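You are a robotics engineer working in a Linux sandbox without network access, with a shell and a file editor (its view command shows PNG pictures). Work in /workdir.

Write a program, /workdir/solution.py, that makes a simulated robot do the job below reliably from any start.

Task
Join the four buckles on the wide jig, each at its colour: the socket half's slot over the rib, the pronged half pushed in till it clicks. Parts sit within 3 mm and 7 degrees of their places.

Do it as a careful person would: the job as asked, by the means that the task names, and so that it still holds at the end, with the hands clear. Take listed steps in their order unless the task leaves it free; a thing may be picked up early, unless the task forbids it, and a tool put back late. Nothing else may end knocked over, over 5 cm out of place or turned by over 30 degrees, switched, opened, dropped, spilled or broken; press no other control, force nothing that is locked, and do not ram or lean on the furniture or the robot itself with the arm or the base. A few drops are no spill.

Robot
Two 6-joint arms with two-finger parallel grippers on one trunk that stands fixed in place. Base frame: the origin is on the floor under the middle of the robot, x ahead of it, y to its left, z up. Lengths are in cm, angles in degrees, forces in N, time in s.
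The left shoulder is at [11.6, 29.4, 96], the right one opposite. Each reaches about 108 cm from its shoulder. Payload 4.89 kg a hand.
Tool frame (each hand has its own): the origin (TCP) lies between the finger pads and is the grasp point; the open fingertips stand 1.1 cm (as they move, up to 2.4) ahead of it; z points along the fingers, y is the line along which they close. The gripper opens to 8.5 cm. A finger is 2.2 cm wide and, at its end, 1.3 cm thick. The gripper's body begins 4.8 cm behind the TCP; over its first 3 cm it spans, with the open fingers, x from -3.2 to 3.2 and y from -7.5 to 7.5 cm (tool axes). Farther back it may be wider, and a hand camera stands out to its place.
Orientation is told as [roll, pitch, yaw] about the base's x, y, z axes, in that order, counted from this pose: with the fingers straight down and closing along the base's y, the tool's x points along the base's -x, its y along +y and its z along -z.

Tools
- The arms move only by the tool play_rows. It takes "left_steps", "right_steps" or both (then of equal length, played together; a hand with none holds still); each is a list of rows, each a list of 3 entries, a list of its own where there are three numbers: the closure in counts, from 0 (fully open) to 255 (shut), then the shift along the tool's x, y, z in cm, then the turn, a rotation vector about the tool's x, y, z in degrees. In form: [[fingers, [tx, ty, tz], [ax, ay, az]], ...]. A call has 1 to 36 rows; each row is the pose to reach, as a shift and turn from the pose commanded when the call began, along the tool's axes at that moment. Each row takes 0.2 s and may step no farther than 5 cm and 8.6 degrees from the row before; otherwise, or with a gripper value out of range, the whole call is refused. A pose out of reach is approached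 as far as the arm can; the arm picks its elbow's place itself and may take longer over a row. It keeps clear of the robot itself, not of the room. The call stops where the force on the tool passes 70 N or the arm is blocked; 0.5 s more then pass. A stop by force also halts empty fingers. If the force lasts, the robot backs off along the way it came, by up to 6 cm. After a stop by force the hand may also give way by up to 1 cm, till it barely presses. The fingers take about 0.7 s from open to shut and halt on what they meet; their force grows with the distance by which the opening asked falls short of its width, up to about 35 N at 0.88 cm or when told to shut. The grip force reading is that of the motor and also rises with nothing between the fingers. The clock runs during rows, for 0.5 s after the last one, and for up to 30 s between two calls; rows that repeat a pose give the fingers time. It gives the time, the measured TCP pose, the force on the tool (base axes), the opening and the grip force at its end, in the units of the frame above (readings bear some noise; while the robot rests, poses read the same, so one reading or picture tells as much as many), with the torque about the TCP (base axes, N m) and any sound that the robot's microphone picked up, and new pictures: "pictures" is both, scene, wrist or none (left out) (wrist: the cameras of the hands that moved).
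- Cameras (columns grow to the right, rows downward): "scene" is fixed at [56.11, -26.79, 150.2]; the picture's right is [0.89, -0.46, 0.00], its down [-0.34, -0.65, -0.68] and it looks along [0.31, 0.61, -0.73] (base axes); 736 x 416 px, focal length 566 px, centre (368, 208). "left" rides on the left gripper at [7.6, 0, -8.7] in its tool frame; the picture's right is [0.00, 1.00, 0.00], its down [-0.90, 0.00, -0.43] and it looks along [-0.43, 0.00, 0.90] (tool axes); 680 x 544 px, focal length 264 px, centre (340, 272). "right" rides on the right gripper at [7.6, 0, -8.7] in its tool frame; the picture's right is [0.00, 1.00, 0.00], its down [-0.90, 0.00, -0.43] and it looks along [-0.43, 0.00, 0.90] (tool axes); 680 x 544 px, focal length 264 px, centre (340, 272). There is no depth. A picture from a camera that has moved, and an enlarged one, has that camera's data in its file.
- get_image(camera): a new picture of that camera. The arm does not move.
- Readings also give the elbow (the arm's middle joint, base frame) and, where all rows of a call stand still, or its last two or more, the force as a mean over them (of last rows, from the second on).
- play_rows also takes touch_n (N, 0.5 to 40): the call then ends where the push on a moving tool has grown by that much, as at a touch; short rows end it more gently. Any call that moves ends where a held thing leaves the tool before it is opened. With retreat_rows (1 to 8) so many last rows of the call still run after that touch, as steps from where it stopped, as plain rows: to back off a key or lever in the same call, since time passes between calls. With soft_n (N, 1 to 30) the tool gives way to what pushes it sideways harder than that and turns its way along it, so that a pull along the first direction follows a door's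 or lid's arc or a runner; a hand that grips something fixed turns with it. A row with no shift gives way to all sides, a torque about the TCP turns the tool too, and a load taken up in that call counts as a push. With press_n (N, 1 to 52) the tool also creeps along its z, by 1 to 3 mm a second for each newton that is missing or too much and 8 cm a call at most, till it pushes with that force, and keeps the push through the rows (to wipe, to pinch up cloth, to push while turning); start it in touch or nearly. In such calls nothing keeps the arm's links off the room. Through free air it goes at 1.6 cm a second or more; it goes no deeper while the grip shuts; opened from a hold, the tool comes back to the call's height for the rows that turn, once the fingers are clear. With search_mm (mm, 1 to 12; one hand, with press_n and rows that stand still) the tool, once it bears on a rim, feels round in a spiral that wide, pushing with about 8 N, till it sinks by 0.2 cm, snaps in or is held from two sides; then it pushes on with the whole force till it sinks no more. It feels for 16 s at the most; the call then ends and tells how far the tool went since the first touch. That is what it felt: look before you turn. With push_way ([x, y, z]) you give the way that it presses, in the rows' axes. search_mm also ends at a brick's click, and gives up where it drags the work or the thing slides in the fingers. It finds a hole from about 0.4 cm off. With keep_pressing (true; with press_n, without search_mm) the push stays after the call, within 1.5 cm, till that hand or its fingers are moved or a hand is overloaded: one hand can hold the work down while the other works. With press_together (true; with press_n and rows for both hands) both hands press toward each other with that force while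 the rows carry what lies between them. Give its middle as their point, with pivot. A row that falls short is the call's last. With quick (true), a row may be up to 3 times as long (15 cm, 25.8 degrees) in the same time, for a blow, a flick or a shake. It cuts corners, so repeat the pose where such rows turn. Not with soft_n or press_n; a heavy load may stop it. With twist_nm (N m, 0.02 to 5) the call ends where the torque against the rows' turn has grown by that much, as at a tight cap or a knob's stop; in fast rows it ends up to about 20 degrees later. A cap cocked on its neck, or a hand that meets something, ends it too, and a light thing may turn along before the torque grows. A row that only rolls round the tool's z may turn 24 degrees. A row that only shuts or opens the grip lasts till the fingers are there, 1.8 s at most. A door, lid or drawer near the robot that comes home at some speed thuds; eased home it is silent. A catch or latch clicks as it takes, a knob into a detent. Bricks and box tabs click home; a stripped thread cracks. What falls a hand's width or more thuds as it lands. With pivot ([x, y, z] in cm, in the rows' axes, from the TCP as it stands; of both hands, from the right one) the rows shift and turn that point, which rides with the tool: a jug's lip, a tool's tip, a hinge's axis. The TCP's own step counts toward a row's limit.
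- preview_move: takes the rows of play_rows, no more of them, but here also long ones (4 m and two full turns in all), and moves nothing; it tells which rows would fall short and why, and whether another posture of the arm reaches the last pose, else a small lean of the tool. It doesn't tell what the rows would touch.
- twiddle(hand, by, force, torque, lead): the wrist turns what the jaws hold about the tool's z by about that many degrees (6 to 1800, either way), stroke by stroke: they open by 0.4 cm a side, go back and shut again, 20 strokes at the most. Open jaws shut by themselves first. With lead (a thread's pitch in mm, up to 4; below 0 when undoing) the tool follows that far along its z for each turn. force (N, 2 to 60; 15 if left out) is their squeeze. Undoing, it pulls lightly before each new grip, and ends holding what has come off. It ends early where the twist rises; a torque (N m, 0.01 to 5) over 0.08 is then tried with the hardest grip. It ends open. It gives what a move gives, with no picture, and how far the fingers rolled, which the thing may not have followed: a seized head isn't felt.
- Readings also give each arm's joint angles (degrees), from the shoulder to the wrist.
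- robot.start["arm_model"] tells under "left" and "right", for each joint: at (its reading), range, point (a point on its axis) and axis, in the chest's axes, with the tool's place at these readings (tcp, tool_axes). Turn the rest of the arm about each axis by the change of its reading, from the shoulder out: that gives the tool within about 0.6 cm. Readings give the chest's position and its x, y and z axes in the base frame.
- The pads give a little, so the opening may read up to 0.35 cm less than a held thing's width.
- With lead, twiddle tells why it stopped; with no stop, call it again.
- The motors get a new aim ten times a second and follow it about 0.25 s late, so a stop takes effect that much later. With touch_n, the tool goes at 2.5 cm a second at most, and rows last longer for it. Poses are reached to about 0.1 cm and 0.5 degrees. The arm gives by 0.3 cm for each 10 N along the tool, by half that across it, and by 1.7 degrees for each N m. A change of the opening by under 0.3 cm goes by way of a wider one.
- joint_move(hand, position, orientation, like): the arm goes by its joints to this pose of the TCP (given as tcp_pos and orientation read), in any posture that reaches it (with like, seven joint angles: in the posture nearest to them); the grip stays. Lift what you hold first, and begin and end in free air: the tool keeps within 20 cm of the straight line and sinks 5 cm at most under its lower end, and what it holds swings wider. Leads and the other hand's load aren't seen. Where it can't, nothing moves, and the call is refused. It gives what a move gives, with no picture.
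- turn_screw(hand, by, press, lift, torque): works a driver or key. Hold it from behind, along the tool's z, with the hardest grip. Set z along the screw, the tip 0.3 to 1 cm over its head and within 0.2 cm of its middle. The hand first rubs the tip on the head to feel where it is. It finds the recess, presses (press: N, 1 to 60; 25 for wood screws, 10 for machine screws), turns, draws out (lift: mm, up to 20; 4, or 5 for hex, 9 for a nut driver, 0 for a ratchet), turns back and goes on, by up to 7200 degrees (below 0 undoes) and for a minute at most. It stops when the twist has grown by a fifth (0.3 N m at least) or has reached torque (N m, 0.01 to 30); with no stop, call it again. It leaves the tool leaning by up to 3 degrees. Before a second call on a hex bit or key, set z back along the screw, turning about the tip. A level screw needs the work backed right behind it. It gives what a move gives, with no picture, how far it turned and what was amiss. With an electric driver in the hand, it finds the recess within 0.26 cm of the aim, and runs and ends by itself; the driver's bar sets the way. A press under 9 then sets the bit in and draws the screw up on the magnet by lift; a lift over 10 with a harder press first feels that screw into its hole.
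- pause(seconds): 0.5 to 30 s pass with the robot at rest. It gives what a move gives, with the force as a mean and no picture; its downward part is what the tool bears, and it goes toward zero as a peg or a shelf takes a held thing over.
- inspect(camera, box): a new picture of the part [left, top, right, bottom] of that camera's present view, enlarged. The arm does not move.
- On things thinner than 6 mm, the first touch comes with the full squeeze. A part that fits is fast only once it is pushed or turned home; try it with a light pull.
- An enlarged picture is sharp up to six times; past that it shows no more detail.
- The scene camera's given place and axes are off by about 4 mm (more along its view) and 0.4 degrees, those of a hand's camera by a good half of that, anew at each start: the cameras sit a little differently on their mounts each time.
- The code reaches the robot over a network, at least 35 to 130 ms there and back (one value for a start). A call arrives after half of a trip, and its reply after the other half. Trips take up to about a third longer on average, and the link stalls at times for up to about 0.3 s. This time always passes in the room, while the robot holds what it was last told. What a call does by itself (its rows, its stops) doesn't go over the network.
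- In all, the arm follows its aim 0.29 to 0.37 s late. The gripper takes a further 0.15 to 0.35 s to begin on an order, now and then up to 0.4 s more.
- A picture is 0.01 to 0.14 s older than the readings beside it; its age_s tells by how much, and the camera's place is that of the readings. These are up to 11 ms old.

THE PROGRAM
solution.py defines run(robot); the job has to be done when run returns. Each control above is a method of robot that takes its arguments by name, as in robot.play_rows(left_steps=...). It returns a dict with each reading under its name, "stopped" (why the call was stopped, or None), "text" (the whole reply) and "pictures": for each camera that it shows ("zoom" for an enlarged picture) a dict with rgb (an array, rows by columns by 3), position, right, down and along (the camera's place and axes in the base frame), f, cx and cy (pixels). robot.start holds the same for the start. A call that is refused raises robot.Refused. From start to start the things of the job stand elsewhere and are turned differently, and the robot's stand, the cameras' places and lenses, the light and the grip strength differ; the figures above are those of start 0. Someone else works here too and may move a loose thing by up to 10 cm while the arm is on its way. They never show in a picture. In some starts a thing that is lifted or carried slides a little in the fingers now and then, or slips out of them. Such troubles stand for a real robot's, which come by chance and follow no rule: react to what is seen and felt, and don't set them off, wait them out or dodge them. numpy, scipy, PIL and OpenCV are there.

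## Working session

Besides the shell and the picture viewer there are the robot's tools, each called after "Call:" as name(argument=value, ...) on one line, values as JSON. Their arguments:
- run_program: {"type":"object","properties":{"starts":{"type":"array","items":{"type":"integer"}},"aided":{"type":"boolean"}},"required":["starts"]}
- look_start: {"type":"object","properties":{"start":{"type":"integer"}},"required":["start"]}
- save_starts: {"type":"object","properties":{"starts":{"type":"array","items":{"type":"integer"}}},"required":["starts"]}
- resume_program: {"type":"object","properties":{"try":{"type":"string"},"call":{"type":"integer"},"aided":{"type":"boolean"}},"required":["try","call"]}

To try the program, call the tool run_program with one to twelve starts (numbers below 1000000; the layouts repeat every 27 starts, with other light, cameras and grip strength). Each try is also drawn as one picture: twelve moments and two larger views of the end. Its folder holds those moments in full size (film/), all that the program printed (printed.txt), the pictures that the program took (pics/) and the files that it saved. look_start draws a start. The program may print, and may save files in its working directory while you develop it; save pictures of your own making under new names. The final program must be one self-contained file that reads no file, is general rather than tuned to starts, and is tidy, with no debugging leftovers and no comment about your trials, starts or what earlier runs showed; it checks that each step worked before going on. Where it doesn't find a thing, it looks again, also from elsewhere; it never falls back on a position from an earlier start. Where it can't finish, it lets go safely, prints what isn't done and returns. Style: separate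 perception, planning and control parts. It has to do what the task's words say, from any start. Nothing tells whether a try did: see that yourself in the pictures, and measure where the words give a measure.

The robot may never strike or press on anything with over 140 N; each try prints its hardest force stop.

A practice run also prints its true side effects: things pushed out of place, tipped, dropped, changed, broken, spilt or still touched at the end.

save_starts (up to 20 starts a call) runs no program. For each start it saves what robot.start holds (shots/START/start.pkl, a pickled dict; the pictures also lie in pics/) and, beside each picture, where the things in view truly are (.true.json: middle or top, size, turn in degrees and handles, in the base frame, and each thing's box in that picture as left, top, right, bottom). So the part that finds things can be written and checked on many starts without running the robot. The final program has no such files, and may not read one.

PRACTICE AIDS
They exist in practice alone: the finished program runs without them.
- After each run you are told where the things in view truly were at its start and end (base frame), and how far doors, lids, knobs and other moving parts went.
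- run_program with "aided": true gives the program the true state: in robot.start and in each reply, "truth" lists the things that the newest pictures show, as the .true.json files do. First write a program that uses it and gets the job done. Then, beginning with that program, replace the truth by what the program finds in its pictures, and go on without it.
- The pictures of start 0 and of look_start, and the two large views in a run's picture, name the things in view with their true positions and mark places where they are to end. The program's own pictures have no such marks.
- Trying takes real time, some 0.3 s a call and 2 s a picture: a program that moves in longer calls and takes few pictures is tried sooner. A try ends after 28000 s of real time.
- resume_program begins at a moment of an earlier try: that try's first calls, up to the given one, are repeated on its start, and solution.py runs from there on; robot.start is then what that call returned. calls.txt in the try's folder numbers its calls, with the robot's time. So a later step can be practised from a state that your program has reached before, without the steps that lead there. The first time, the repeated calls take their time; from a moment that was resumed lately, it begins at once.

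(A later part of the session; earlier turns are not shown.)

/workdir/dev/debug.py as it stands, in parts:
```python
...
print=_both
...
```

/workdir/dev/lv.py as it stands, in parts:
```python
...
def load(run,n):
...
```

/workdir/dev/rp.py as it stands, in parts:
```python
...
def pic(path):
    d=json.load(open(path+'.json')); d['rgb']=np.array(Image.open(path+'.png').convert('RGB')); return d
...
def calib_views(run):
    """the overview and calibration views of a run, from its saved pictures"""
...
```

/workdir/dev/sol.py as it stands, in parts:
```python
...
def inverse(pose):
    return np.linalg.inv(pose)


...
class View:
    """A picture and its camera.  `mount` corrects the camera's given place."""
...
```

```bash
cd /workdir; cat src/d_control.py
```

```text
# ======================================================================================
# Control
# ======================================================================================

ROWS_PER_CALL = 20
SQUEEZE = 1.2
ATTEMPTS = 8
ROUNDS = 3
OVERVIEWS = (((-18, 0, 0), 38, [(0, 4), (0, 12), (20, 12)]),
             ((-15, 0, 0), 34, [(-60, 0), (-40, 0), (-25, 10)]),
             ((-15, 0, 0), 34, [(60, 0), (40, 0), (25, 10)]))
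CALIBRATION_VIEWS = (((-3, 0, 1), 22, [(0, 5), (0, 15)]),
                     ((-4, -7, 1), 19, [(-80, 0), (-60, 0), (-60, 10), (-45, 10)]),
                     ((-4, 7, 1), 19, [(80, 0), (60, 0), (60, 10), (45, 10)]),
                     ((-3, 0, 1), 22, [(180, -30), (150, -30), (130, -25), (-150, -30)]))
JIG_VIEW = ((-3, 0, 1), 22, [(0, 0), (0, 10), (0, 20)])
CLOSE_TURNS = [(facing, tilt) for tilt in (0, 15, -25, 30) for facing in (0, 45, -45, 90, -90, 135)]


class Trouble(Exception):
    """A step did not go as planned."""


class Arm:
    """One arm, with its gripper and its camera."""

    def __init__(self, robot, hand):
        self.robot, self.hand = robot, hand
        self.read(robot.start)
        self.asked = self.opening
        self.mount = np.eye(4)
        self.first_view = View(robot.start["pictures"][hand], self.pose, self.opening)
        self.camera = inverse(self.pose) @ self.first_view.given

    def read(self, reply):
        self.pose = (shift(*reply[f"{self.hand}_tcp_pos"])
                     @ turn(*reply[f"{self.hand}_orientation"]) @ FINGERS_DOWN)
        self.opening = reply[f"{self.hand}_opening"]
        self.force = np.array(reply[f"{self.hand}_ft_force"])
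        self.stopped = reply.get("stopped")
        self.heard = str(reply.get("heard", ""))

    def play(self, poses, **options):
        """Pass through these poses; tells whether nothing stopped the arm."""
        counts = int(np.interp(self.asked, [0, 2.5, 4.55, 6.53, 8.52], [255, 180, 120, 60, 0]))
        for first in range(0, len(poses), ROWS_PER_CALL):
            rows = [[counts, place(inverse(self.pose), pose[:3, 3]).tolist(),
                     rotation_between(self.pose, pose).tolist()]
                    for pose in poses[first:first + ROWS_PER_CALL]]
            try:
                self.read(self.robot.play_rows(**{f"{self.hand}_steps": rows}, pictures="none", **options))
            except self.robot.Refused as refusal:
                raise Trouble(f"a move was refused: {refusal}") from refusal
            if self.stopped:
                return False
        return True

    def move(self, goal, step=4.0, **options):
        return self.play([*glide(self.hand, self.pose, goal, step), goal], **options)

    def settle(self, goal):
        """Make up for what the joints fall short of a pose."""
        for _ in range(4):
            distance, angle = gap_between(self.pose, goal)
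            if (distance < 0.06 and angle < 0.5) or not self.move(goal, 1.0):
                return

    def set_opening(self, opening):
        self.asked = opening
        self.play([self.pose] * 3)

    def look(self, box=None):
        """A picture, or an enlarged one of a box (left, top, right, bottom) in it."""
        if box is None:
            picture = self.robot.get_image(camera=self.hand)["pictures"][self.hand]
        else:
            box = np.round(box).astype(int).tolist()
            picture = self.robot.inspect(camera=self.hand, box=box)["pictures"]["zoom"]
        return View(picture, self.pose, self.opening, self.mount)

    def look_at(self, points):
        """A picture enlarged as far as these points stay in it."""
        pixels, size = self.first_view.project(points, self.pose @ self.camera), self.first_view.size
        reach = size / 2 * np.clip((np.ptp(pixels, axis=0) / size).max(), 1 / 6, 1)
        middle = np.clip((pixels.min(axis=0) + pixels.max(axis=0)) / 2, reach, size - reach)
        return self.look(np.hstack([middle - reach, middle + reach]))


def search_jig(robot, arms):
    """Rough pose of the jig: from the first pictures, else with the arms out of the way."""
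    def views():
        yield View(robot.start["pictures"]["scene"])
        yield from (arm.first_view for arm in arms)
        for arm in arms:
            arm.move(drawn_in(arm.hand, arm.pose))
        yield View(robot.get_image(camera="scene")["pictures"]["scene"])
        for facing, arm in product((0, -30, 30, -60, 60), arms):
            arm.move(shift(*arm.pose[:3, 3]) @ tool_turn(facing, 35))
            yield arm.look()
            yield arm.look(np.outer((0.25, 0.75), arm.first_view.size).ravel())

    for view in views():
        jig = find_jig(view, least_support=0.78)
        if jig is not None:
            return jig
    raise Trouble("the jig is not in sight")


class Job:
    """Joins the buckles with the arm that stands nearer to the jig."""

    def __init__(self, robot):
        self.robot = robot
        self.halves = [Half(colour, kind) for kind in ("socket", "pronged") for colour in LANE]
        self.sockets = {half.colour: half for half in self.halves if half.kind == "socket"}
        self.arm = self.space = self.planner = self.jig = self.palette = None
        self.held = None

    # ---- getting about ---------------------------------------------------------------

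    def height(self, pose):
        return pose[2, 3] - self.jig[2, 3]

    def travel(self, goal, step=4.0):
        way = self.space.route(self.arm.pose, goal)
        if way is None:
            raise Trouble("there is no free way for the arm")
        for waypoint in way:
            if not self.arm.move(waypoint, step):
                raise Trouble(f"the arm was stopped: {self.arm.stopped}")

    def rise(self):
        """Lift the fingers clear of everything on the table."""
        tips = place(self.arm.pose, finger_points(FULLY_OPEN / 2, 0.0))
        missing = self.jig[2, 3] + PLATE_TOP + TRAVEL_HEIGHT - tips[:, 2].min()
        if missing > 0.8:
            self.arm.move(above(self.arm.pose, missing), 2.0)

    def visit(self, target, distance, turns):
        """Bring the camera to a viewpoint; tells whether the arm could take one."""
        pose = self.space.viewpoint(target, distance, turns)
        if pose is None or self.space.route(self.arm.pose, pose) is None:
            return False
        self.arm.asked = FULLY_OPEN
        self.travel(pose)
        return True

    # ---- finding things --------------------------------------------------------------

    def prepare(self):
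        arms = [Arm(self.robot, hand) for hand in ARM_SIDE]
        self.jig = search_jig(self.robot, arms)
        self.arm, idle = sorted(arms, key=lambda arm: np.linalg.norm(ARM_BASE[arm.hand] - self.jig[:3, 3]))
        idle.move(drawn_in(idle.hand, idle.pose))
        self.space = Workspace(self.arm.hand, self.jig)
        overview = self.overlook_jig()
        self.palette = learn_palette(overview, self.jig)
        self.space = Workspace(self.arm.hand, self.jig, map_table(overview, self.jig, self.palette))
        views = [overview] + [self.arm.look() for viewpoint in CALIBRATION_VIEWS if self.visit(*viewpoint)]
        fit, self.arm.mount = calibrate(views, self.jig)
        if fit.support < 0.7:
            raise Trouble("the jig does not look as it should")
        self.jig = self.space.jig = fit.pose
        self.planner = Planner(self.space, self.halves, [])

    def overlook_jig(self):
        for viewpoint in OVERVIEWS:
            if self.visit(*viewpoint):
                view = self.arm.look()
                jig = find_jig(view, least_support=0.6)
                if jig is not None:
                    self.jig = jig
                    return view
        raise Trouble("the jig cannot be made out from above")

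    def locate(self, views, wanted, extent):
        locate(views, self.palette, wanted, self.halves, self.jig, self.space.table, extent)

    def survey(self):
        """Find all loose halves; for those not seen, look again from elsewhere."""
        extent = front, back, right, left = self.space.table.extent
        middle = (right + left) / 2
        wanted = [half for half in self.halves if not half.done]
        for viewpoint in OVERVIEWS:
            if wanted and self.visit(*viewpoint):
                views = [self.arm.look_at(place(self.jig, raised(rectangle(front, back, *side), 0)))
                         for side in ((right, middle + 5), (middle - 5, left))]
                self.locate(views, wanted, extent)
                wanted = [half for half in wanted if half.pose is None]

    def examine(self, half):
        """Look closely at a loose half; returns its distance and angle from where it was last seen."""
        before = half.pose
        x, y, _ = place(inverse(self.jig) @ before, half.middle)
        self.locate([self.arm.look_at(half.corners(before, 2.0))], [half], widened((x, x, y, y), 2.5))
        if half.pose is None:
            raise Trouble("it is no longer where it was seen")
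        return gap_between(before, half.pose)

    def home_of(self, half):
        if half.kind == "socket":
            return half.home(self.jig)
        return self.sockets[half.colour].pose @ shift(half.mouth)

    def check_fitted(self, half, view):
        """Note where a fitted half is seen, and whether that is its place."""
        fit = fit_in_lane(view, half, self.home_of(half))
        distance, angle = gap_between(fit.pose, self.home_of(half))
        half.pose = fit.pose
        half.done = fit.support * fit.seen > 0.55 and distance < 0.2 and angle < 5

    # ---- handling --------------------------------------------------------------------

    def approach(self, half, planning):
        """Bring the open hand over a half and return its plan; None if a close look gives none."""
        for leeway in (1, 1, 2, 3):
            plan = planning(half)
            if plan is not None:
                self.arm.asked = plan.grasp.width + APPROACH_PLAY
                self.travel(above(half.pose @ plan.grasp.tool, TRAVEL_HEIGHT))
            elif not self.visit(place(inverse(self.jig) @ half.pose, half.middle), 20, CLOSE_TURNS):
                return None
            distance, angle = self.examine(half)
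            if distance < 0.3 * leeway and angle < 4 * leeway:
                return plan
        raise Trouble("it does not lie still")

    def pick(self, half, grasp):
        tool = half.pose @ grasp.tool
        try:
            if not all(self.arm.move(waypoint, 0.5, touch_n=3) for waypoint in (above(tool, 1.5), tool)):
                raise Trouble("the fingers met something on their way down")
            self.grip(half, grasp)
        except Trouble:
            self.planner.misses.append((half.pose, grasp.contact))
            raise

    def grip(self, half, grasp):
        tool = half.pose @ grasp.tool
        self.arm.settle(tool)
        self.arm.set_opening(grasp.width - SQUEEZE)
        x, _, z = place(inverse(tool), self.arm.pose[:3, 3])
        self.held = shift(-x, 0, -z) @ inverse(grasp.tool)
        self.check_grip(grasp)

    def gripping(self, grasp):
        return -0.45 < self.arm.opening - grasp.width < 0.25

    def check_grip(self, grasp):
        if not self.gripping(grasp):
            self.held = None
            raise Trouble("it is not between the fingers")

    def holding_at(self, pose):
        """The tool pose that puts the held half at this pose."""
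        return pose @ inverse(self.held)

    def held_pose(self):
        return self.arm.pose @ self.held

    def carry(self, grasp, goals):
        lifted = above(self.arm.pose, max(1.0, CARRY_HEIGHT - self.height(self.held_pose())))
        self.arm.move(lifted, 1.5)
        self.check_grip(grasp)
        for goal in goals:
            self.travel(self.holding_at(above(goal, CARRY_HEIGHT - self.height(goal))), 3.0)
            self.check_grip(grasp)

    def measure_hold(self, half, grasp):
        """See how the half sits in the fingers now."""
        self.check_grip(grasp)
        fit = fit_held(self.arm.look_at(half.corners(self.held_pose(), 1.0)), half, self.held_pose())
        if fit.support > 0.55:
            self.held = inverse(self.arm.pose) @ fit.pose

    def lower(self, goal, touch):
        """Lower the held half till it bears on something; returns its height over the goal."""
        self.arm.move(self.holding_at(above(goal, -0.45)), 0.1, touch_n=touch)
        return self.held_pose()[2, 3] - goal[2, 3]

    def release(self, grasp):
        self.arm.set_opening(grasp.width + RELEASE_PLAY)
        self.held = None
        self.rise()

    def lay_down(self, half, grasp, goal):
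        self.carry(grasp, [goal])
        self.measure_hold(half, grasp)
        self.arm.settle(self.holding_at(above(goal, 0.8)))
        self.lower(goal, 3)
        half.pose = goal
        self.release(grasp)

    def seat(self, half, grasp):
        """Set a socket half's slot over its rib."""
        home = self.home_of(half)
        self.carry(grasp, [home @ shift(-6.5), home])
        for nudge in ((0, 0), (0, 0), (0.1, 0.1), (-0.1, -0.1), (0.1, -0.1), (-0.1, 0.1)):
            self.measure_hold(half, grasp)
            goal = home @ shift(*nudge)
            self.arm.settle(self.holding_at(above(goal, RIB_TOP - PLATE_TOP + 0.3)))
            if self.lower(goal, 12) < 0.4:
                return
            self.carry(grasp, [home])
        self.lay_down(half, grasp, home @ shift(-5))
        raise Trouble("its slot does not go over the rib")

    def push_home(self, half, grasp):
        """Slide a pronged half along the plate into its socket till it clicks."""
        home = self.home_of(half)
        start = home @ entry(half)
        self.carry(grasp, [start])
        self.measure_hold(half, grasp)
        self.arm.settle(self.holding_at(above(start, 0.6)))
        level = self.lower(start, 3)
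        if not self.slide_in(grasp, above(home, level)):
            self.draw_out(half, grasp)
            raise Trouble("it does not click in")

    def slide_in(self, grasp, home):
        """Push on till the catch is heard, or till something bars the way."""
        if not (self.gripping(grasp) and self.arm.move(self.holding_at(home @ shift(-0.6)), 0.2, touch_n=8)):
            return False
        for depth in np.arange(0.15, 0.8, 0.15):
            free = self.arm.move(self.holding_at(home @ shift(depth)), 0.1, touch_n=14)
            if "snap" in self.arm.heard:
                return True
            if not (free and self.gripping(grasp)) or np.linalg.norm(self.arm.force) > 16:
                break
        return False

    def draw_out(self, half, grasp):
        """Draw a pronged half back along its lane till it is free of its socket."""
        if not self.gripping(grasp):
            self.grip_in_lane(half, grasp)
        start = self.home_of(half) @ entry(half)
        depth = place(inverse(start), self.held_pose()[:3, 3])[0]
        self.arm.move(shift(*-depth * start[:3, 0]) @ self.arm.pose, 0.3, touch_n=25)

    def grip_in_lane(self, half, grasp):
        """Take hold again of a pronged half that has left the fingers on its way in."""
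        self.arm.set_opening(grasp.width + RELEASE_PLAY)
        self.held = None
        home = self.home_of(half)
        lane = np.vstack([half.corners(pose, 1.0) for pose in (home, home @ entry(half))])
        fit = fit_in_lane(self.arm.look_at(lane), half, home)
        if fit.support * fit.seen < 0.6:
            raise Trouble("it is no longer in its lane")
        half.pose = fit.pose
        self.arm.move(half.pose @ grasp.tool, 0.3, touch_n=5)
        self.grip(half, grasp)

    def take(self, half, plan):
        """Pick a half up and put it where its plan says."""
        self.pick(half, plan.grasp)
        half.placed = False
        if not plan.final:
            self.lay_down(half, plan.grasp, plan.goal)
            return
        (self.seat if half.kind == "socket" else self.push_home)(half, plan.grasp)
        half.placed = True
        self.release(plan.grasp)
        self.check_fitted(half, self.arm.look_at(half.corners(self.home_of(half), 1.5)))
        if not half.done:
            raise Trouble("it is not seen in its place")

    def clear_way(self, half):
        """Lay aside the loose half that keeps this one from being taken home."""
        hindrance = self.planner.hindrance(half)
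        plan = None if hindrance is None else self.approach(hindrance, self.planner.detour)
        if plan is None:
            raise Trouble("there is no way to grasp it")
        self.take(hindrance, plan)

    def advance(self, half):
        """Take a half home, or to a better spot, or make room for it."""
        plan = self.approach(half, self.planner.plan)
        if plan is None:
            self.clear_way(half)
        else:
            self.take(half, plan)

    def let_go(self):
        """Set down whatever is held where the hand is, and lift the hand clear."""
        if self.held is not None and self.arm.opening > self.arm.asked + SQUEEZE / 2:
            self.arm.move(above(self.arm.pose, -self.height(self.held_pose())), 0.2, touch_n=3)
        self.held = None
        self.arm.set_opening(min(FULLY_OPEN, self.arm.opening + RELEASE_PLAY))
        self.rise()

    # ---- the whole job ---------------------------------------------------------------

    def is_due(self, half):
        """Whether a half is loose and in sight, and its socket, if it needs one, is seated."""
        ready = half.kind == "socket" or self.sockets[half.colour].done
        return ready and not half.done and half.pose is not None

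    def fit(self, half):
        for _ in range(ATTEMPTS):
            if not self.is_due(half):
                return
            try:
                self.advance(half)
            except Trouble as trouble:
                print(f"{half.name}: {trouble}")
                self.let_go()
                self.inspect_buckles()
                self.survey()

    def inspect_buckles(self):
        """Look whether all that has been fitted is still in its place."""
        seated = [socket for socket in self.sockets.values() if socket.placed]
        if seated and self.visit(*JIG_VIEW):
            for socket in seated:
                pair = [half for half in self.halves if half.colour == socket.colour and half.placed]
                view = self.arm.look_at(np.vstack([half.corners(half.home(self.jig), 1.0) for half in pair]))
                for half in pair:
                    self.check_fitted(half, view)

    def work(self):
        self.prepare()
        for _ in range(ROUNDS):
            self.survey()
            for half in self.halves:
                self.fit(half)
            self.inspect_buckles()
            if all(half.done for half in self.halves):
                break
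        self.visit(*OVERVIEWS[0])


def run(robot):
    job = Job(robot)
    try:
        job.work()
    except (Trouble, robot.Refused) as trouble:
        print(f"Stopping: {trouble}")
        if job.arm is not None:
            job.let_go()
    missing = [half.name for half in job.halves if not half.done]
    print("Not fitted: " + ", ".join(missing) if missing else "All four buckles are joined.")
```

```bash
cd /workdir; cat dev/rp.py dev/lv.py dev/debug.py; cat runs/023_start50020/calls.txt | head -40; ls runs/023_start50020/pics | tail -50
```

```text
from lv import *
import json,os
from PIL import Image
L=pickle.load(open('layouts.pkl','rb'))
def pic(path):
    d=json.load(open(path+'.json')); d['rgb']=np.array(Image.open(path+'.png').convert('RGB')); return d
NOM=np.eye(4); NOM[:3,3]=CAMERA
def calib_views(run):
    """the overview and calibration views of a run, from its saved pictures"""
    st=int(run.split('start')[1]); names=sorted(p[:-5] for p in glob.glob(run+'/pics/*.json') if 'true' not in p)
    names=[n for n in names if not os.path.basename(n).startswith('000')]
    k=next(i for i,n in enumerate(names) if i+1<len(names) and n.endswith('zoom') and names[i+1].endswith('zoom'))
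    names=names[:k]; hand=names[-1].split('_')[-1]
    names=[n for n in names if n.endswith(hand)][-5:]
    return st,hand,names
import pickle,glob
from sol import *
def load(run,n):
    run=glob.glob(f'/workdir/runs/{run:03d}_*')[0] if isinstance(run,int) else run
    d=pickle.load(open(f'{run}/v{n:03d}.pkl','rb'))
    v=View.__new__(View); v.__dict__.update(d['view']); v.image=v.image.astype(np.float32); v.remount(d['mount'])
    d['v']=v
    if d['palette'] is not None: d['palette']=Palette(*d['palette'])
    H={}
    for c,k,p,done in d['halves']:
        h=Half(c,k); h.pose=p; h.done=done; H[c,k]=h
    d['H']=H
    return d
def p6(P): return f"{np.round(P[:3,3],2)} {np.round(Rotation.from_matrix(P[:3,:3]).as_euler('xyz',degrees=True),1)}"
def draw(v,items=(),gain=1.0,scale=1):
    im=(255*np.clip(v.image*gain/255,0,1)**0.7)[...,::-1].astype(np.uint8).copy()
    im=cv2.resize(im,None,fx=scale,fy=scale,interpolation=cv2.INTER_CUBIC)
    for edges,pose,col in items:
        for p in v.project(place(pose,edges.points)):
            cv2.circle(im,tuple((((p+.5)*scale-.5)*16).round().astype(int).tolist()),16,col,-1,cv2.LINE_AA,4)
    return im
def lean_of(pose):
    return np.degrees(np.arccos(np.clip(pose[2, 2], -1, 1)))


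# ---- development logging (not part of the final program) ----
import pickle as _pk, time as _tm, sys as _sys
_J=[None]; _N=[0]
import builtins as _bi
def _log(*a):
    with open('log.txt','a') as f: _bi.print(*a,file=f)
def _both(*a): _log(*a); _bi.print(*[str(x)[:110] for x in a])
def _r(a,n=2): return np.round(np.asarray(a,float),n).tolist()
def _p6(P): return f"{_r(P[:3,3])} {_r(Rotation.from_matrix(P[:3,:3]).as_euler('xyz',degrees=True),1)}"
def _jp(P): return None if P is None else _p6(inverse(_J[0].jig)@P)
def _wrap(cls,name,after=None,before=None):
    f=getattr(cls,name)
    def g(self,*a,**k):
        b=before(self,*a,**k) if before else None
        r=f(self,*a,**k)
        if after: after(self,r,b,*a,**k)
        return r
    setattr(cls,name,g)
_wrap(Job,'__init__',lambda s,r,b,*a: _J.__setitem__(0,s))
def _read(s,r,b,reply):
    s.time=reply['time']
    if s.stopped or s.heard: _log(f"     t={s.time} stop={'TOUCH' if 'as much as was asked' in str(s.stopped) else s.stopped} heard={s.heard} F={_r(s.force,1)}")
_wrap(Arm,'read',_read)
def _look(s,v,b,*a):
    _N[0]+=1; j=_J[0]
    d=dict(v.__dict__); d['image']=v.image.astype(np.uint8); d.pop('clear')
    _pk.dump(dict(view=d,jig=j.jig,palette=None if j.palette is None else tuple(j.palette),mount=s.mount,held=j.held,who=_sys._getframe(2).f_code.co_name if _sys._getframe(2).f_code.co_name!='look_at' else _sys._getframe(3).f_code.co_name,
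        halves=[(h.colour,h.kind,h.pose,h.done) for h in j.halves]),open(f'v{_N[0]:03d}.pkl','wb'))
_wrap(Arm,'look',_look)
_wrap(Job,'prepare',lambda s,r,b: _log('JIG',_p6(s.jig),'mount',_p6(s.arm.mount),'table',_r(s.space.table.extent),s.palette,'views',_N[0]))
_wrap(Job,'survey',lambda s,r,b: [_log('  survey',h.name,_jp(h.pose)) for h in s.halves if not h.done])
def _desc(g):
    f=yaw_of(g.tool@FINGERS_DOWN); t=np.degrees(np.arcsin((turn(yaw=-f)@g.tool)[0,2]))
    return f"{f:.0f}/{t:.0f}/c{g.cost:.1f}"
_wrap(Job,'approach',lambda s,p,b,h,pl: _log(f't={s.arm.time} ==',h.name,p and _desc(p.grasp),p and ('final' if p.final else _jp(p.goal))))
_wrap(Job,'examine',lambda s,r,b,h: _log(f'   examine v{_N[0]}',h.name,_jp(h.pose),'moved',_p6(inverse(b)@h.pose)),lambda s,h:h.pose)
_wrap(Job,'pick',lambda s,r,b,h,g: _log('   picked op',s.arm.opening,'off',_r((s.held@g.tool)[:3,3])))
_wrap(Job,'lower',lambda s,r,b,goal,t: _log(f'   lower {r:.2f} from',b,'to',_p6(inverse(goal)@s.held_pose()),'F',_r(s.arm.force@s.jig[:3,:3],1)),lambda s,goal,t:_p6(inverse(goal)@s.held_pose()))
_wrap(Job,'slide_in',lambda s,r,b,g,home: _log('   slide',r,_p6(inverse(home)@s.held_pose()),'F',_r(s.arm.force@s.jig[:3,:3],1)))
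_wrap(Job,'check_fitted',lambda s,r,b,h,v: _log(f'   check v{_N[0]}',h.name,h.done,_p6(inverse(s.home_of(h))@h.pose),'sup',_r(_F[0].support),_r(_F[0].seen)))
_F=[None]
def _fw(name,after):
    f=globals()[name]
    def g(*a,**k):
        r=f(*a,**k); after(r,*a); return r
    globals()[name]=g
_fw('fit_in_lane',lambda r,*a:_F.__setitem__(0,r))
_fw('fit_held',lambda r,v,h,e: _log(f'   held v{_N[0]}',_p6(inverse(e)@r.pose),'sup',_r(r.support),_r(r.seen)))
_fw('fit_jig',lambda r,*a: _log(f'fit_jig v{_N[0]}',_p6(r.pose),_r(r.support),_r(r.seen)))
_fw('calibrate',lambda r,*a: _log('calib',_r(r[0].support),_r(r[0].seen),len(a[0])))
_M=[]
_fw('fit_level',lambda r,m,j: _M.append((m.half.name,'L',round(m.score,2),round(float(r.support*r.seen),2))))
_fw('fit_leaning',lambda r,m,j: _M.append((m.half.name,'T',round(m.score,2),round(float(r.support*r.seen),2))))
def _loc(r,views,pal,wanted,*a):
    for h in wanted:
        m=sorted([x[1:] for x in _M if x[0]==h.name],key=lambda x:-x[1]-x[2])
        if not m or sum(m[0][1:])<1.6 or m[0][0]=='T': _log(f'      sight v{_N[0]}',h.name,m[:4])
    _M.clear()
_fw('locate',_loc)
print=_both
_run=run
def run(robot):
    t=_tm.time(); c=_tm.process_time(); _run(robot); _log('real',round(_tm.time()-t),'cpu',round(_tm.process_time()-c),'robot',_J[0].arm.time,'pictures',_N[0])
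1 2.7 s play_rows
2 5.8 s play_rows
3 5.9 s get_image
4 8.7 s play_rows
5 8.8 s get_image
6 12.0 s play_rows
7 12.1 s get_image
8 16.8 s play_rows
9 16.9 s get_image
10 21.7 s play_rows
11 21.8 s get_image
12 29.2 s play_rows
13 31.3 s play_rows
14 31.5 s inspect
15 31.6 s inspect
16 54.0 s play_rows
17 54.1 s inspect
18 54.3 s inspect
19 59.5 s play_rows
20 59.6 s inspect
21 59.7 s inspect
22 65.6 s play_rows
23 66.5 s play_rows
24 66.6 s inspect
25 69.2 s play_rows
26 70.9 s play_rows
27 72.0 s play_rows
28 73.2 s play_rows
29 74.3 s play_rows
30 75.4 s play_rows
31 77.1 s play_rows
32 78.4 s play_rows
33 81.0 s play_rows
34 82.6 s play_rows
35 82.7 s inspect
36 84.2 s play_rows
37 85.3 s play_rows
38 86.5 s play_rows
39 87.7 s play_rows
40 92.2 s play_rows
192_zoom.json
192_zoom.png
195_zoom.json
195_zoom.png
196_zoom.json
196_zoom.png
197_zoom.json
197_zoom.png
199_zoom.json
199_zoom.png
201_zoom.json
201_zoom.png
202_zoom.json
202_zoom.png
204_zoom.json
204_zoom.png
205_zoom.json
205_zoom.png
207_zoom.json
207_zoom.png
208_zoom.json
208_zoom.png
211_zoom.json
211_zoom.png
212_zoom.json
212_zoom.png
213_zoom.json
213_zoom.png
214_zoom.json
214_zoom.png
216_zoom.json
216_zoom.png
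217_zoom.json
217_zoom.png
219_zoom.json
219_zoom.png
220_zoom.json
220_zoom.png
222_zoom.json
222_zoom.png
223_zoom.json
223_zoom.png
226_zoom.json
226_zoom.png
227_zoom.json
227_zoom.png
228_zoom.json
228_zoom.png
229_zoom.json
229_zoom.png
```

View /workdir/runs/023_start50020/pics/018_zoom.png

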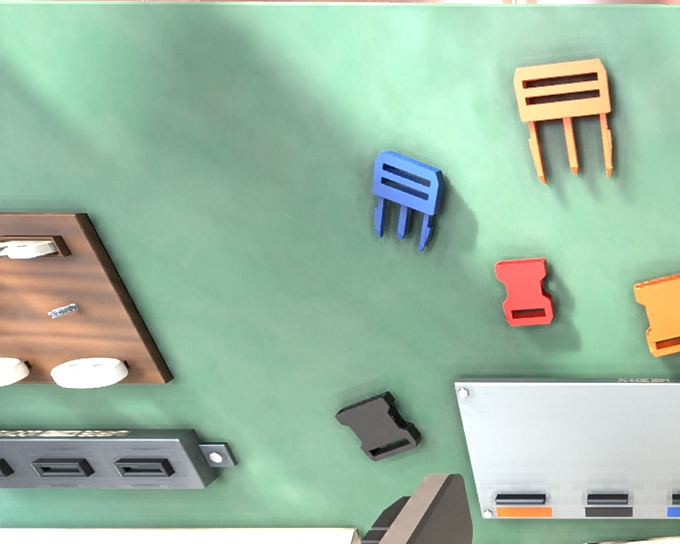

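View /workdir/runs/023_start50020/pics/019_zoom.png

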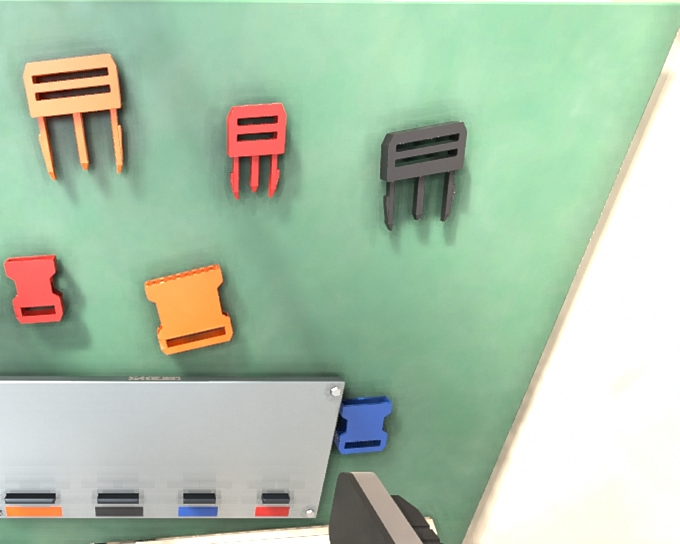

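```bash
cd /workdir; sed -n 110,215p src/b_perception.py
```

```text
        seen = sample(view.clear, pixels) > 0.9
        return np.median(sample(view.image, pixels[seen] if seen.any() else pixels), axis=0)

    white = colour_at(PLATE_POINTS)
    white = white / white.mean()
    hues = [chroma(colour_at(MARK_POINTS[colour]) / white)[3] for colour in ("red", "orange")]
    return Palette(white, chroma(colour_at(AROUND_PLATE) / white)[0], float(np.mean(hues)))


# ---- fitting known edges -------------------------------------------------------------


def edge_pixels(view, edges, poses):
    """Pixels of edge points and the edges' normals in the picture."""
    pixels = view.project(place(poses, edges.points))
    along = view.project(place(poses, edges.points + 0.02 * edges.tangents)) - pixels
    along /= np.linalg.norm(along, axis=-1, keepdims=True) + 1e-9
    return pixels, np.stack([-along[..., 1], along[..., 0]], axis=-1)


def nearest_edges(view, pixels, normals, reach):
    """Offset of the best colour step along each normal, and whether there is one."""
    span = np.ceil(reach) + 5
    offsets = np.arange(-span, span + 0.25, 0.5)
    across = np.arange(-3, 4)[:, None, None] * normals[:, None, None, ::-1] * [1, -1]
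    grid = pixels[:, None, None] + across + offsets[:, None] * normals[:, None, None]
    profiles = sample(view.image, grid).mean(axis=1)
    slope = np.linalg.norm(gaussian_filter1d(profiles, 1.6, axis=1, order=1), axis=2)
    peaks = np.zeros(slope.shape, bool)
    peaks[:, 1:-1] = (slope[:, 1:-1] >= slope[:, :-2]) & (slope[:, 1:-1] > slope[:, 2:])
    peaks &= (np.abs(offsets) <= reach) & (slope > max(0.5, 2.5 * np.percentile(slope, 30)))
    best = (peaks * np.sqrt(slope) * np.exp(-0.5 * (offsets / reach) ** 2)).argmax(axis=1)
    best = best.clip(1, len(offsets) - 2)
    rows = np.arange(len(pixels))
    before, top, after = (slope[rows, best + step] for step in (-1, 0, 1))
    between = 0.25 * (before - after) / np.minimum(before - 2 * top + after, -1e-6)
    return offsets[best] + between.clip(-0.5, 0.5), peaks[rows, best]


def plain_edges(view, edges, pose, body=None):
    """The edges that show from this view: not behind the body, nor blurred into a wall's foot."""
    rays = place(inverse(pose), view.eye) - edges.points
    outward = np.cross(edges.tangents, (0, 0, 1))
    shown = abs(edges.walls) * (outward * rays).sum(axis=1) / np.linalg.norm(rays, axis=1)
    plain = np.where(edges.walls < 0, shown > 0.015, (shown < 0.015) | (shown > 0.15))
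    if body is not None:
        at_top = edges.points + rays * (THICKNESS - edges.points[:, 2:]) / rays[:, 2:]
        plain &= ~((edges.points[:, 2] < THICKNESS - 0.01) & inside(body, at_top, -0.02))
    return plain


def match_edges(view, edges, pose, reach_cm, body=None):
    """Edge points in sight, which of them were found, where, and their normals."""
    pixels, normals = edge_pixels(view, edges, pose)
    reach = max(1.2, reach_cm * view.pixels_per_cm(place(pose, edges.points.mean(axis=0))))
    visible = plain_edges(view, edges, pose, body) & (sample(view.clear, pixels) > 0.99) & np.all(
        (pixels > reach + 4) & (pixels < view.size - reach - 5), axis=1)
    offsets, found = nearest_edges(view, pixels, normals, reach)
    return visible, visible & found, pixels + offsets[:, None] * normals, normals


def robust_step(residuals, spreads, drift, scale):
    """Minimise pixel residuals near zero, weighing outliers down; `spreads` is the prior."""
    free = np.flatnonzero(spreads)
    at_rest = residuals(np.zeros(len(spreads)))
    jacobian = np.column_stack([(residuals(1e-3 * np.eye(len(spreads))[k]) - at_rest) / 1e-3
                                for k in free])
    prior = (scale / spreads[free]) ** 2
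    step = np.zeros(len(free))
    for _ in range(5):
        weights = 1 / (1 + ((at_rest + jacobian @ step) / scale) ** 2)
        normal = jacobian.T @ (jacobian * weights[:, None]) + np.diag(prior)
        step = -np.linalg.solve(normal, jacobian.T @ (weights * at_rest) + prior * drift[free])
    full = np.zeros(len(spreads))
    full[free] = step
    return full


def fit_edges(views, edges, pose, spreads, reaches, body=None, mount=None):
    """Refine a pose; with `mount`, the camera's mounting too (six more `spreads`)."""
    spreads = np.asarray(spreads, float)
    pivot = edges.points.mean(axis=0)
    drift = np.zeros(len(spreads))
    for reach in reaches:
        matches = [match_edges(view, edges, pose, reach, body) for view in views]

        def residuals(step):
            points = place(pose @ twist(step[:6], pivot)[0], edges.points)
            nudge = np.eye(4) if mount is None else twist(step[6:])[0]
            return np.concatenate([
                ((view.project(points[found], view.camera @ nudge) - pixels[found])
                 * normals[found]).sum(axis=1)
                for view, (_, found, pixels, normals) in zip(views, matches)])

        resolution = np.mean([view.pixels_per_cm(place(pose, pivot)) for view in views])
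        step = robust_step(residuals, spreads, drift, max(0.4, reach * resolution / 4))
        drift += step
        pose = pose @ twist(step[:6], pivot)[0]
        if mount is not None:
            mount = mount @ twist(step[6:])[0]
            for view in views:
                view.remount(mount)
    matches = [match_edges(view, edges, pose, 0.035, body) for view in views]
    visible, found = (sum(match[k].sum() for match in matches) for k in (0, 1))
    plain = sum(plain_edges(view, edges, pose, body).sum() for view in views)
    fit = Fit(pose, found / max(visible, 1), visible / plain)
```

```bash
cd /workdir/dev; cat > t30.py <<'E'
from rp import *
run='/workdir/runs/023_start50020'
st,hand,names=calib_views(run)
print(names)
def V(n,mount=None):
    d=pic(n); v=View(d); 
    tool=v.given@inverse(CAM)
    return View(d,tool,8.5,mount)
d0=pic(run+'/pics/000_right'); 
E
sed -n 1,40p t23.py; python3 - <<'E'
from PIL import Image
import numpy as np
for n,pts in (('018',[(560,110),(560,68),(571,140),(665,310),(525,285),(525,512)]),('019',[(70,106),(70,62),(190,305),(255,148),(30,512)])):
    im=np.array(Image.open(f'/workdir/runs/023_start50020/pics/{n}_zoom.png').convert('RGB')).astype(float)
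    for x,y in pts:
        c=im[y-1:y+2,x-1:x+2].mean((0,1)); t=c.sum()+10
        print(n,(x,y),c.round(), 'warm',round((c[0]-c[1])/t,3),'r-b',round((c[0]-c[2])/t,3))
E
```

```text
import os
os.environ['OMP_NUM_THREADS']='1'; os.environ['OPENBLAS_NUM_THREADS']='1'
from rp import *
import sys,time,sol
from multiprocessing import Pool
LOG=[]
_f=sol.fit_jig
def g(v,r):
    f=_f(v,r); LOG.append((round(float(f.support),2),round(float(f.seen),2))); return f
sol.fit_jig=g
def job(run):
    try: st,hand,names=calib_views(run)
    except StopIteration: return []
    cam=np.eye(4); cam[:3,3]=CAMERA; cam[:3,:3]=Rotation.from_euler('xyz',[-25.4,0,90],degrees=True).as_matrix()
    P=[pic(x) for x in names]; true=L[st%27]['jig']; out=[]
    P=[p for p in P if np.linalg.norm(np.array(p['position'])-true[:3,3])<52 and p['along'][2]<-0.75]
    def mk(e):
        V=[]
        for p in P:
            v=View(p); tool=v.given@inverse(cam); v=View(p,tool,8.52); v.given=v.given@e; v.remount(np.eye(4)); V.append(v)
        return V
    rng=np.random.default_rng(st)
    for k in range(3):
        e=np.eye(4) if k==0 else twist(np.r_[rng.normal(0,0.25,3),rng.normal(0,0.25,3)])[0]
        V=mk(e); j0=find_jig(V[0],0.6); LOG.clear()
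        fit,m=calibrate(V,j0)
        M=[match_edges(v,JIG_EDGES,fit.pose,0.035) for v in V]
        out.append((os.path.basename(run),k,len(V),fit.pose[:3,3]-true[:3,3],float(fit.support),float(min(x[1].sum()/x[0].sum() for x in M)),(e@m)[:3,3],list(LOG)))
    return out
if __name__=='__main__':
    runs=sorted(glob.glob('/workdir/runs/01[013479]_*'))
    R=sum(Pool(2).map(job,runs),[]); pickle.dump(R,open('t23.pkl','wb'))
    for ks in((0,),(1,2)):
        S=[r for r in R if r[1] in ks]; E=np.array([r[3] for r in S]); bad=np.linalg.norm(E,axis=1)>0.4
        print(ks,len(S),'bad',bad.sum())
        for r,b in zip(S,bad):
            if b or r[5]<0.8: print('   ',r[:3],r[3].round(2),round(r[4],2),round(r[5],2),r[7])
        print('    err sd',E[~bad].std(0).round(3),'mean',E[~bad].mean(0).round(3),'max',abs(E[~bad]).max(0).round(2),'min sup',np.min([r[4:6] for r,b in zip(S,bad) if not b],0).round(2))
        import collections
        print('    views/usable',collections.Counter((r[2],sum(s>0.7 and n>0.6 for s,n in r[7])) for r in S))
018 (560, 110) [255. 227. 163.] warm 0.042 r-b 0.14
018 (560, 68) [255. 226. 168.] warm 0.043 r-b 0.131
018 (571, 140) [255. 214. 147.] warm 0.066 r-b 0.173
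018 (665, 310) [255. 191.  96.] warm 0.116 r-b 0.287
018 (525, 285) [254. 114. 108.] warm 0.288 r-b 0.3
018 (525, 512) [255. 153.  75.] warm 0.207 r-b 0.364
019 (70, 106) [255. 211. 151.] warm 0.069 r-b 0.165
019 (70, 62) [255. 212. 156.] warm 0.067 r-b 0.155
019 (190, 305) [255. 178.  89.] warm 0.145 r-b 0.311
019 (255, 148) [255. 107. 102.] warm 0.311 r-b 0.323
019 (30, 512) [255. 141.  69.] warm 0.24 r-b 0.391
```

```bash
cd /workdir/dev; cat t13.py; ls ../runs | wc -l; du -sh ../runs; df -h /workdir | tail -1; nproc
```

```text
import os
os.environ['OMP_NUM_THREADS']='1'; os.environ['OPENBLAS_NUM_THREADS']='1'
from lv import *
import time,sys
from multiprocessing import Pool
T=Table((-35,4.8,-38,30),None)
def job(run):
    out=[]; ds=[load(run,n) for n in range(1,len(glob.glob(run+'/v*.pkl'))+1)]
    for n,d in enumerate(ds[:-1]):
        nxt=ds[n+1]
        if d['who']=='examine':
            ch=[k for k,h in d['H'].items() if h.pose is not None and nxt['H'][k].pose is not None and not np.allclose(h.pose,nxt['H'][k].pose)]
            items=[(k,nxt['H'][k].pose) for k in ch]
        elif d['who']=='survey' and n<7:
            e=next(x for x in ds[n:] if x['who']=='examine')
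            items=[(k,h.pose) for k,h in e['H'].items() if h.pose is not None]
        else: continue
        v=d['v']; maps=colour_maps(v,d['palette']); jig=d['jig']
        for k,pose in items:
            h=d['H'][k]
            px=v.project(h.corners(pose))
            if (px<5).any() or (px>v.size-5).any(): continue
            x,y,_=place(inverse(jig)@pose,h.middle)
            ext=widened((x,x,y,y),2.5) if d['who']=='examine' else T.extent
            t=time.time(); ms=match_silhouette(v,maps,h,jig,T,ext); t=time.time()-t
            good=[];bad=[]
            for m in ms:
                f=fit_level(m,jig); dist,ang=gap_between(f.pose,pose)
                (good if dist<0.35 and ang<4 else bad).append((m.score,f.support,f.seen))
            mer=lambda r:r[0]+r[1]*r[2]
            out.append((os.path.basename(run),n+1,d['who'],k,max(good,key=mer,default=(0,0,0)),max(bad,key=mer,default=(0,0,0)),t,lean_of(pose)))
    return out
if __name__=='__main__':
    R=sum(Pool(2).map(job,sorted(glob.glob('/workdir/runs/01[01]_*'))),[])
    pickle.dump(R,open('t13.pkl','wb'))
    for who in('survey','examine'):
        for k in sorted({r[3] for r in R}):
            S=[r for r in R if r[2]==who and r[3]==k and r[7]<1]
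            g=np.array([r[4] for r in S]); b=np.array([r[5] for r in S])
            print(who,k,len(S),'good min',g.min(0).round(2),'med',np.median(g,0).round(2),'bad max',b.max(0).round(2),'badmerit',(b[:,0]+b[:,1]*b[:,2]).max().round(2),'t',round(np.mean([r[6] for r in S]),2))
    for r in R:
        if r[4][0]+r[4][1]*r[4][2]<1.55 or r[7]>1: print(r[:4],np.round(r[4],2),np.round(r[5],2),round(r[7]))
108
6.3G	../runs
/dev/vda        252G  8.0G   74G  10% /
2
```

```bash
cd /workdir/dev; python3 - <<'E'
import pickle
L=pickle.load(open('layouts.pkl','rb'))
print(type(L),len(L)); print(L[16].keys()); 
for k,v in L[16].items(): print(k, type(v), getattr(v,'shape',None)); 
print(L[16])
E
cat t19.py; cat ../build.sh; ls ../runs | tr '\n' ' '
```

```text
<class 'dict'> 27
dict_keys(['jig', 'parts', 'start'])
jig <class 'numpy.ndarray'> (4, 4)
parts <class 'dict'> None
start <class 'dict'> None
{'jig': array([[  0.70710678,   0.70710678,   0.        ,  94.05189027],
       [ -0.70710678,   0.70710678,   0.        , -41.12111114],
       [  0.        ,   0.        ,   1.        ,  74.        ],
       [  0.        ,   0.        ,   0.        ,   1.        ]]), 'parts': {('red', 'socket'): array([[  0.75470958,   0.65605903,   0.        ,  75.83772567],
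       [ -0.65605903,   0.75470958,   0.        , -34.70208116],
       [  0.        ,   0.        ,   1.        ,  74.        ],
       [  0.        ,   0.        ,   0.        ,   1.        ]]), ('blue', 'socket'): array([[  0.77714596,   0.62932039,   0.        , 102.36571894],
       [ -0.62932039,   0.77714596,   0.        , -24.64398059],
       [  0.        ,   0.        ,   1.        ,  74.        ],
       [  0.        ,   0.        ,   0.        ,   1.        ]]), ('black', 'socket'): array([[  0.92050485,   0.39073113,   0.        ,  75.06485825],
       [ -0.39073113,   0.92050485,   0.        , -52.26424292],
       [  0.        ,   0.        ,   1.        ,  74.        ],
       [  0.        ,   0.        ,   0.        ,   1.        ]]), ('orange', 'socket'): array([[  0.8571673 ,   0.51503807,   0.        ,  85.30718869],
       [ -0.51503807,   0.8571673 ,   0.        , -27.96569639],
       [  0.        ,   0.        ,   1.        ,  74.        ],
       [  0.        ,   0.        ,   0.        ,   1.        ]]), ('red', 'pronged'): array([[  0.75470958,   0.65605903,   0.        ,  79.05660322],
       [ -0.65605903,   0.75470958,   0.        , -17.04920443],
       [  0.        ,   0.        ,   1.        ,  74.        ],
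       [  0.        ,   0.        ,   0.        ,   1.        ]]), ('blue', 'pronged'): array([[  0.40673664,   0.91354546,   0.        ,  65.37966317],
       [ -0.91354546,   0.40673664,   0.        , -34.55432273],
       [  0.        ,   0.        ,   1.        ,  74.        ],
       [  0.        ,   0.        ,   0.        ,   1.        ]]), ('black', 'pronged'): array([[  0.81915204,   0.57357644,   0.        ,  87.39521199],
       [ -0.57357644,   0.81915204,   0.        , -10.25660589],
       [  0.        ,   0.        ,   1.        ,  74.        ],
       [  0.        ,   0.        ,   0.        ,   1.        ]]), ('orange', 'pronged'): array([[  0.77714596,   0.62932039,   0.        ,  69.56971297],
       [ -0.62932039,   0.77714596,   0.        , -23.23253883],
       [  0.        ,   0.        ,   1.        ,  74.        ],
       [  0.        ,   0.        ,   0.        ,   1.        ]])}, 'start': {'stopped': None, 'time': 0.0, 'left_tcp_pos': [64.52, 4.42, 98.43], 'left_orientation': [0.0, 0.0, 0.0], 'left_ft_force': [0.1, -0.1, -0.7], 'left_moment': [0.02, -0.01, 0.01], 'left_opening': 8.49, 'left_grip_force': 0.1, 'left_joint angles': [21.6, 28.8, 0.0, 76.8, 105.6, 90.0, 21.6], 'left_elbow': [24.89, 33.81, 133.03], 'right_tcp_pos': [55.55, -46.19, 103.29], 'right_orientation': [0.0, 0.0, 0.0], 'right_ft_force': [-0.1, 0.4, -0.4], 'right_moment': [0.04, 0.03, 0.01], 'right_opening': 8.54, 'right_grip_force': 0.0, 'right_joint angles': [-20.5, 0.4, 0.0, 105.9, 106.3, 90.0, -20.5], 'right_elbow': [6.71, -41.27, 138.49], 'chest position': [0.01, 0.01, 96.01], 'chest axes': [[1.0, 0.0, 0.0], [0.0, 1.0, 0.0], [0.0, 0.0, 1.0]], 'arm_model': {'left': {'at': [21.61, 28.84, 0.0, 76.81, 105.65, 90.0, 21.61], 'range': [[-170.0, 170.0], [-95.0, 112.0], [0.0, 0.0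], [2.0, 164.0], [-66.0, 273.0], [-170.0, 170.0], [-175.0, 175.0]], 'point': [[6.0, 42.0, 0.0], [0.92, 29.17, 0.0], [0.92, 29.17, 0.0], [24.8, 33.8, 37.23], [59.9, 19.9, 26.66], [55.22, 8.09, 26.66], [64.52, 4.41, 16.66]], 'axis': [[0.0, 0.0, -1.0], [0.3682, 0.9297, 0.0], [0.0, 0.0, 0.0], [0.3682, 0.9297, 0.0], [-0.3682, -0.9297, 0.0], [0.9297, -0.3682, 0.0], [0.0, 0.0001, 1.0]], 'slides': [False, False, False, False, False, False, False], 'tcp': [64.52, 4.41, 2.45], 'tool_axes': [[-1.0, 0.0, 0.0], [0.0, 1.0, -0.0001], [0.0, -0.0001, -1.0]]}, 'right': {'at': [-20.46, 0.39, 0.0, 105.94, 106.34, 90.0, -20.46], 'range': [[-170.0, 170.0], [-95.0, 112.0], [0.0, 0.0], [2.0, 164.0], [-66.0, 273.0], [-170.0, 170.0], [-175.0, 175.0]], 'point': [[6.0, -42.0, 0.0], [10.82, -29.07, 0.0], [10.82, -29.07, 0.0], [6.52, -41.45, 42.5], [41.76, -54.6, 31.47], [46.2, -42.7, 31.47], [55.57, -46.19, 21.47]], 'axis': [[0.0, 0.0, 1.0], [0.3496, 0.9369, 0.0], [0.0, 0.0, 0.0], [0.3496, 0.9369, 0.0], [-0.3496, -0.9369, 0.0], [-0.9369, 0.3496, 0.0], [0.0, 0.0, -1.0]], 'slides': [False, False, False, False, False, False, False], 'tcp': [55.57, -46.19, 7.27], 'tool_axes': [[-1.0, 0.0, 0.0], [0.0, 1.0, 0.0], [0.0, 0.0, -1.0]]}}}}
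import os
os.environ['OMP_NUM_THREADS']='1'; os.environ['OPENBLAS_NUM_THREADS']='1'
from lv import *
import json
from PIL import Image
from multiprocessing import Pool
L=pickle.load(open('layouts.pkl','rb'))
class R: pass
def one(kind,name,v,jig):
    r=spot_jig(v)
    if r is None: return (kind,name,0,0,99,0)
    f=fit_jig(v,r); d,a=gap_between(f.pose,jig)
    return (kind,name,round(float(f.support),2),round(float(f.seen),2),round(float(d),1),round(float(a),1))
def job(s):
    if isinstance(s,int):
        r=R(); r.start=pickle.load(open(f'../shots/{s}/start.pkl','rb')); jig=L[s%27]['jig']
        return [one('scene',s,View(r.start['pictures']['scene']),jig)]+[one('hand',s,Arm(r,h).first_view,jig) for h in('left','right')]
    out=[]; st=int(s.split('start')[1])
    for n in range(1,8):
        if os.path.exists(f'{s}/v{n:03d}.pkl'):
            d=load(s,n)
            if d['who'] in('views','overlook_jig'): out.append(one(d['who'],st,d['v'],L[st%27]['jig']))
    return out
if __name__=='__main__':
    S=sorted(int(x) for x in os.listdir('../shots'))+sorted(glob.glob('/workdir/runs/01[01347]_*'))
    A=sum(Pool(2).map(job,S),[]); pickle.dump(A,open('t19.pkl','wb'))
    for kind in('scene','hand','views','overlook_jig'):
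        K=[a for a in A if a[0]==kind]; T=[a for a in K if a[4]<3]; F=[a for a in K if 3<=a[4]<99]
        print(kind,len(K),'true',len(T),'lowest',[a[1:5] for a in sorted(T,key=lambda a:a[2])[:10]],'least seen',[a[1:5] for a in sorted(T,key=lambda a:a[3])[:5]])
        print('    false',[a[1:5] for a in sorted(F,key=lambda a:-a[2])[:8]])
    S={a[1] for a in A if a[0]=='scene'}
    print('no start picture passes',[s for s in S if not any(a[1]==s and a[0] in('scene','hand') and a[2]>0.8 and a[3]>0.6 for a in A)])
#!/bin/bash
cd /workdir
python3 - "$1" <<'P'
import glob,sys
s="\n\n".join(open(f).read().rstrip("\n")+"\n" for f in sorted(glob.glob("src/*.py")))
open("dev/sol.py","w").write(s)
open("solution.py","w").write(s+(open("dev/debug.py").read() if sys.argv[1]!="final" else ""))
P
python3 -c "import solution"
002_start1 004_start8 005_start8 006_start14 007_start14 008_start14 009_start14 010_start0 010_start15 010_start19 010_start9 011_start1 011_start10 011_start11 011_start13 011_start2 011_start20 011_start21 011_start25 011_start3 011_start4 011_start6 011_start7 012_start3 013_start12 013_start16 013_start17 013_start18 013_start22 013_start23 013_start24 013_start26 013_start35 013_start4 013_start41 013_start5 014_start27 014_start28 014_start29 014_start30 014_start31 014_start32 014_start33 014_start34 014_start36 014_start37 014_start38 014_start40 017_start300 017_start301 017_start302 017_start303 017_start304 017_start305 017_start306 017_start307 017_start308 017_start310 017_start316 017_start324 019_start400 019_start401 019_start402 019_start403 019_start404 019_start405 019_start406 019_start407 019_start408 019_start409 019_start410 019_start411 021_start402 021_start412 021_start413 021_start414 021_start415 021_start416 021_start417 021_start418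 021_start419 021_start420 021_start421 021_start422 022_start423 022_start424 022_start425 022_start426 022_start50001 022_start50002 022_start50003 022_start50004 022_start50005 022_start50006 022_start50007 022_start50008 023_start50009 023_start50010 023_start50011 023_start50012 023_start50013 023_start50014 023_start50015 023_start50016 023_start50017 023_start50018 023_start50019 023_start50020 
```

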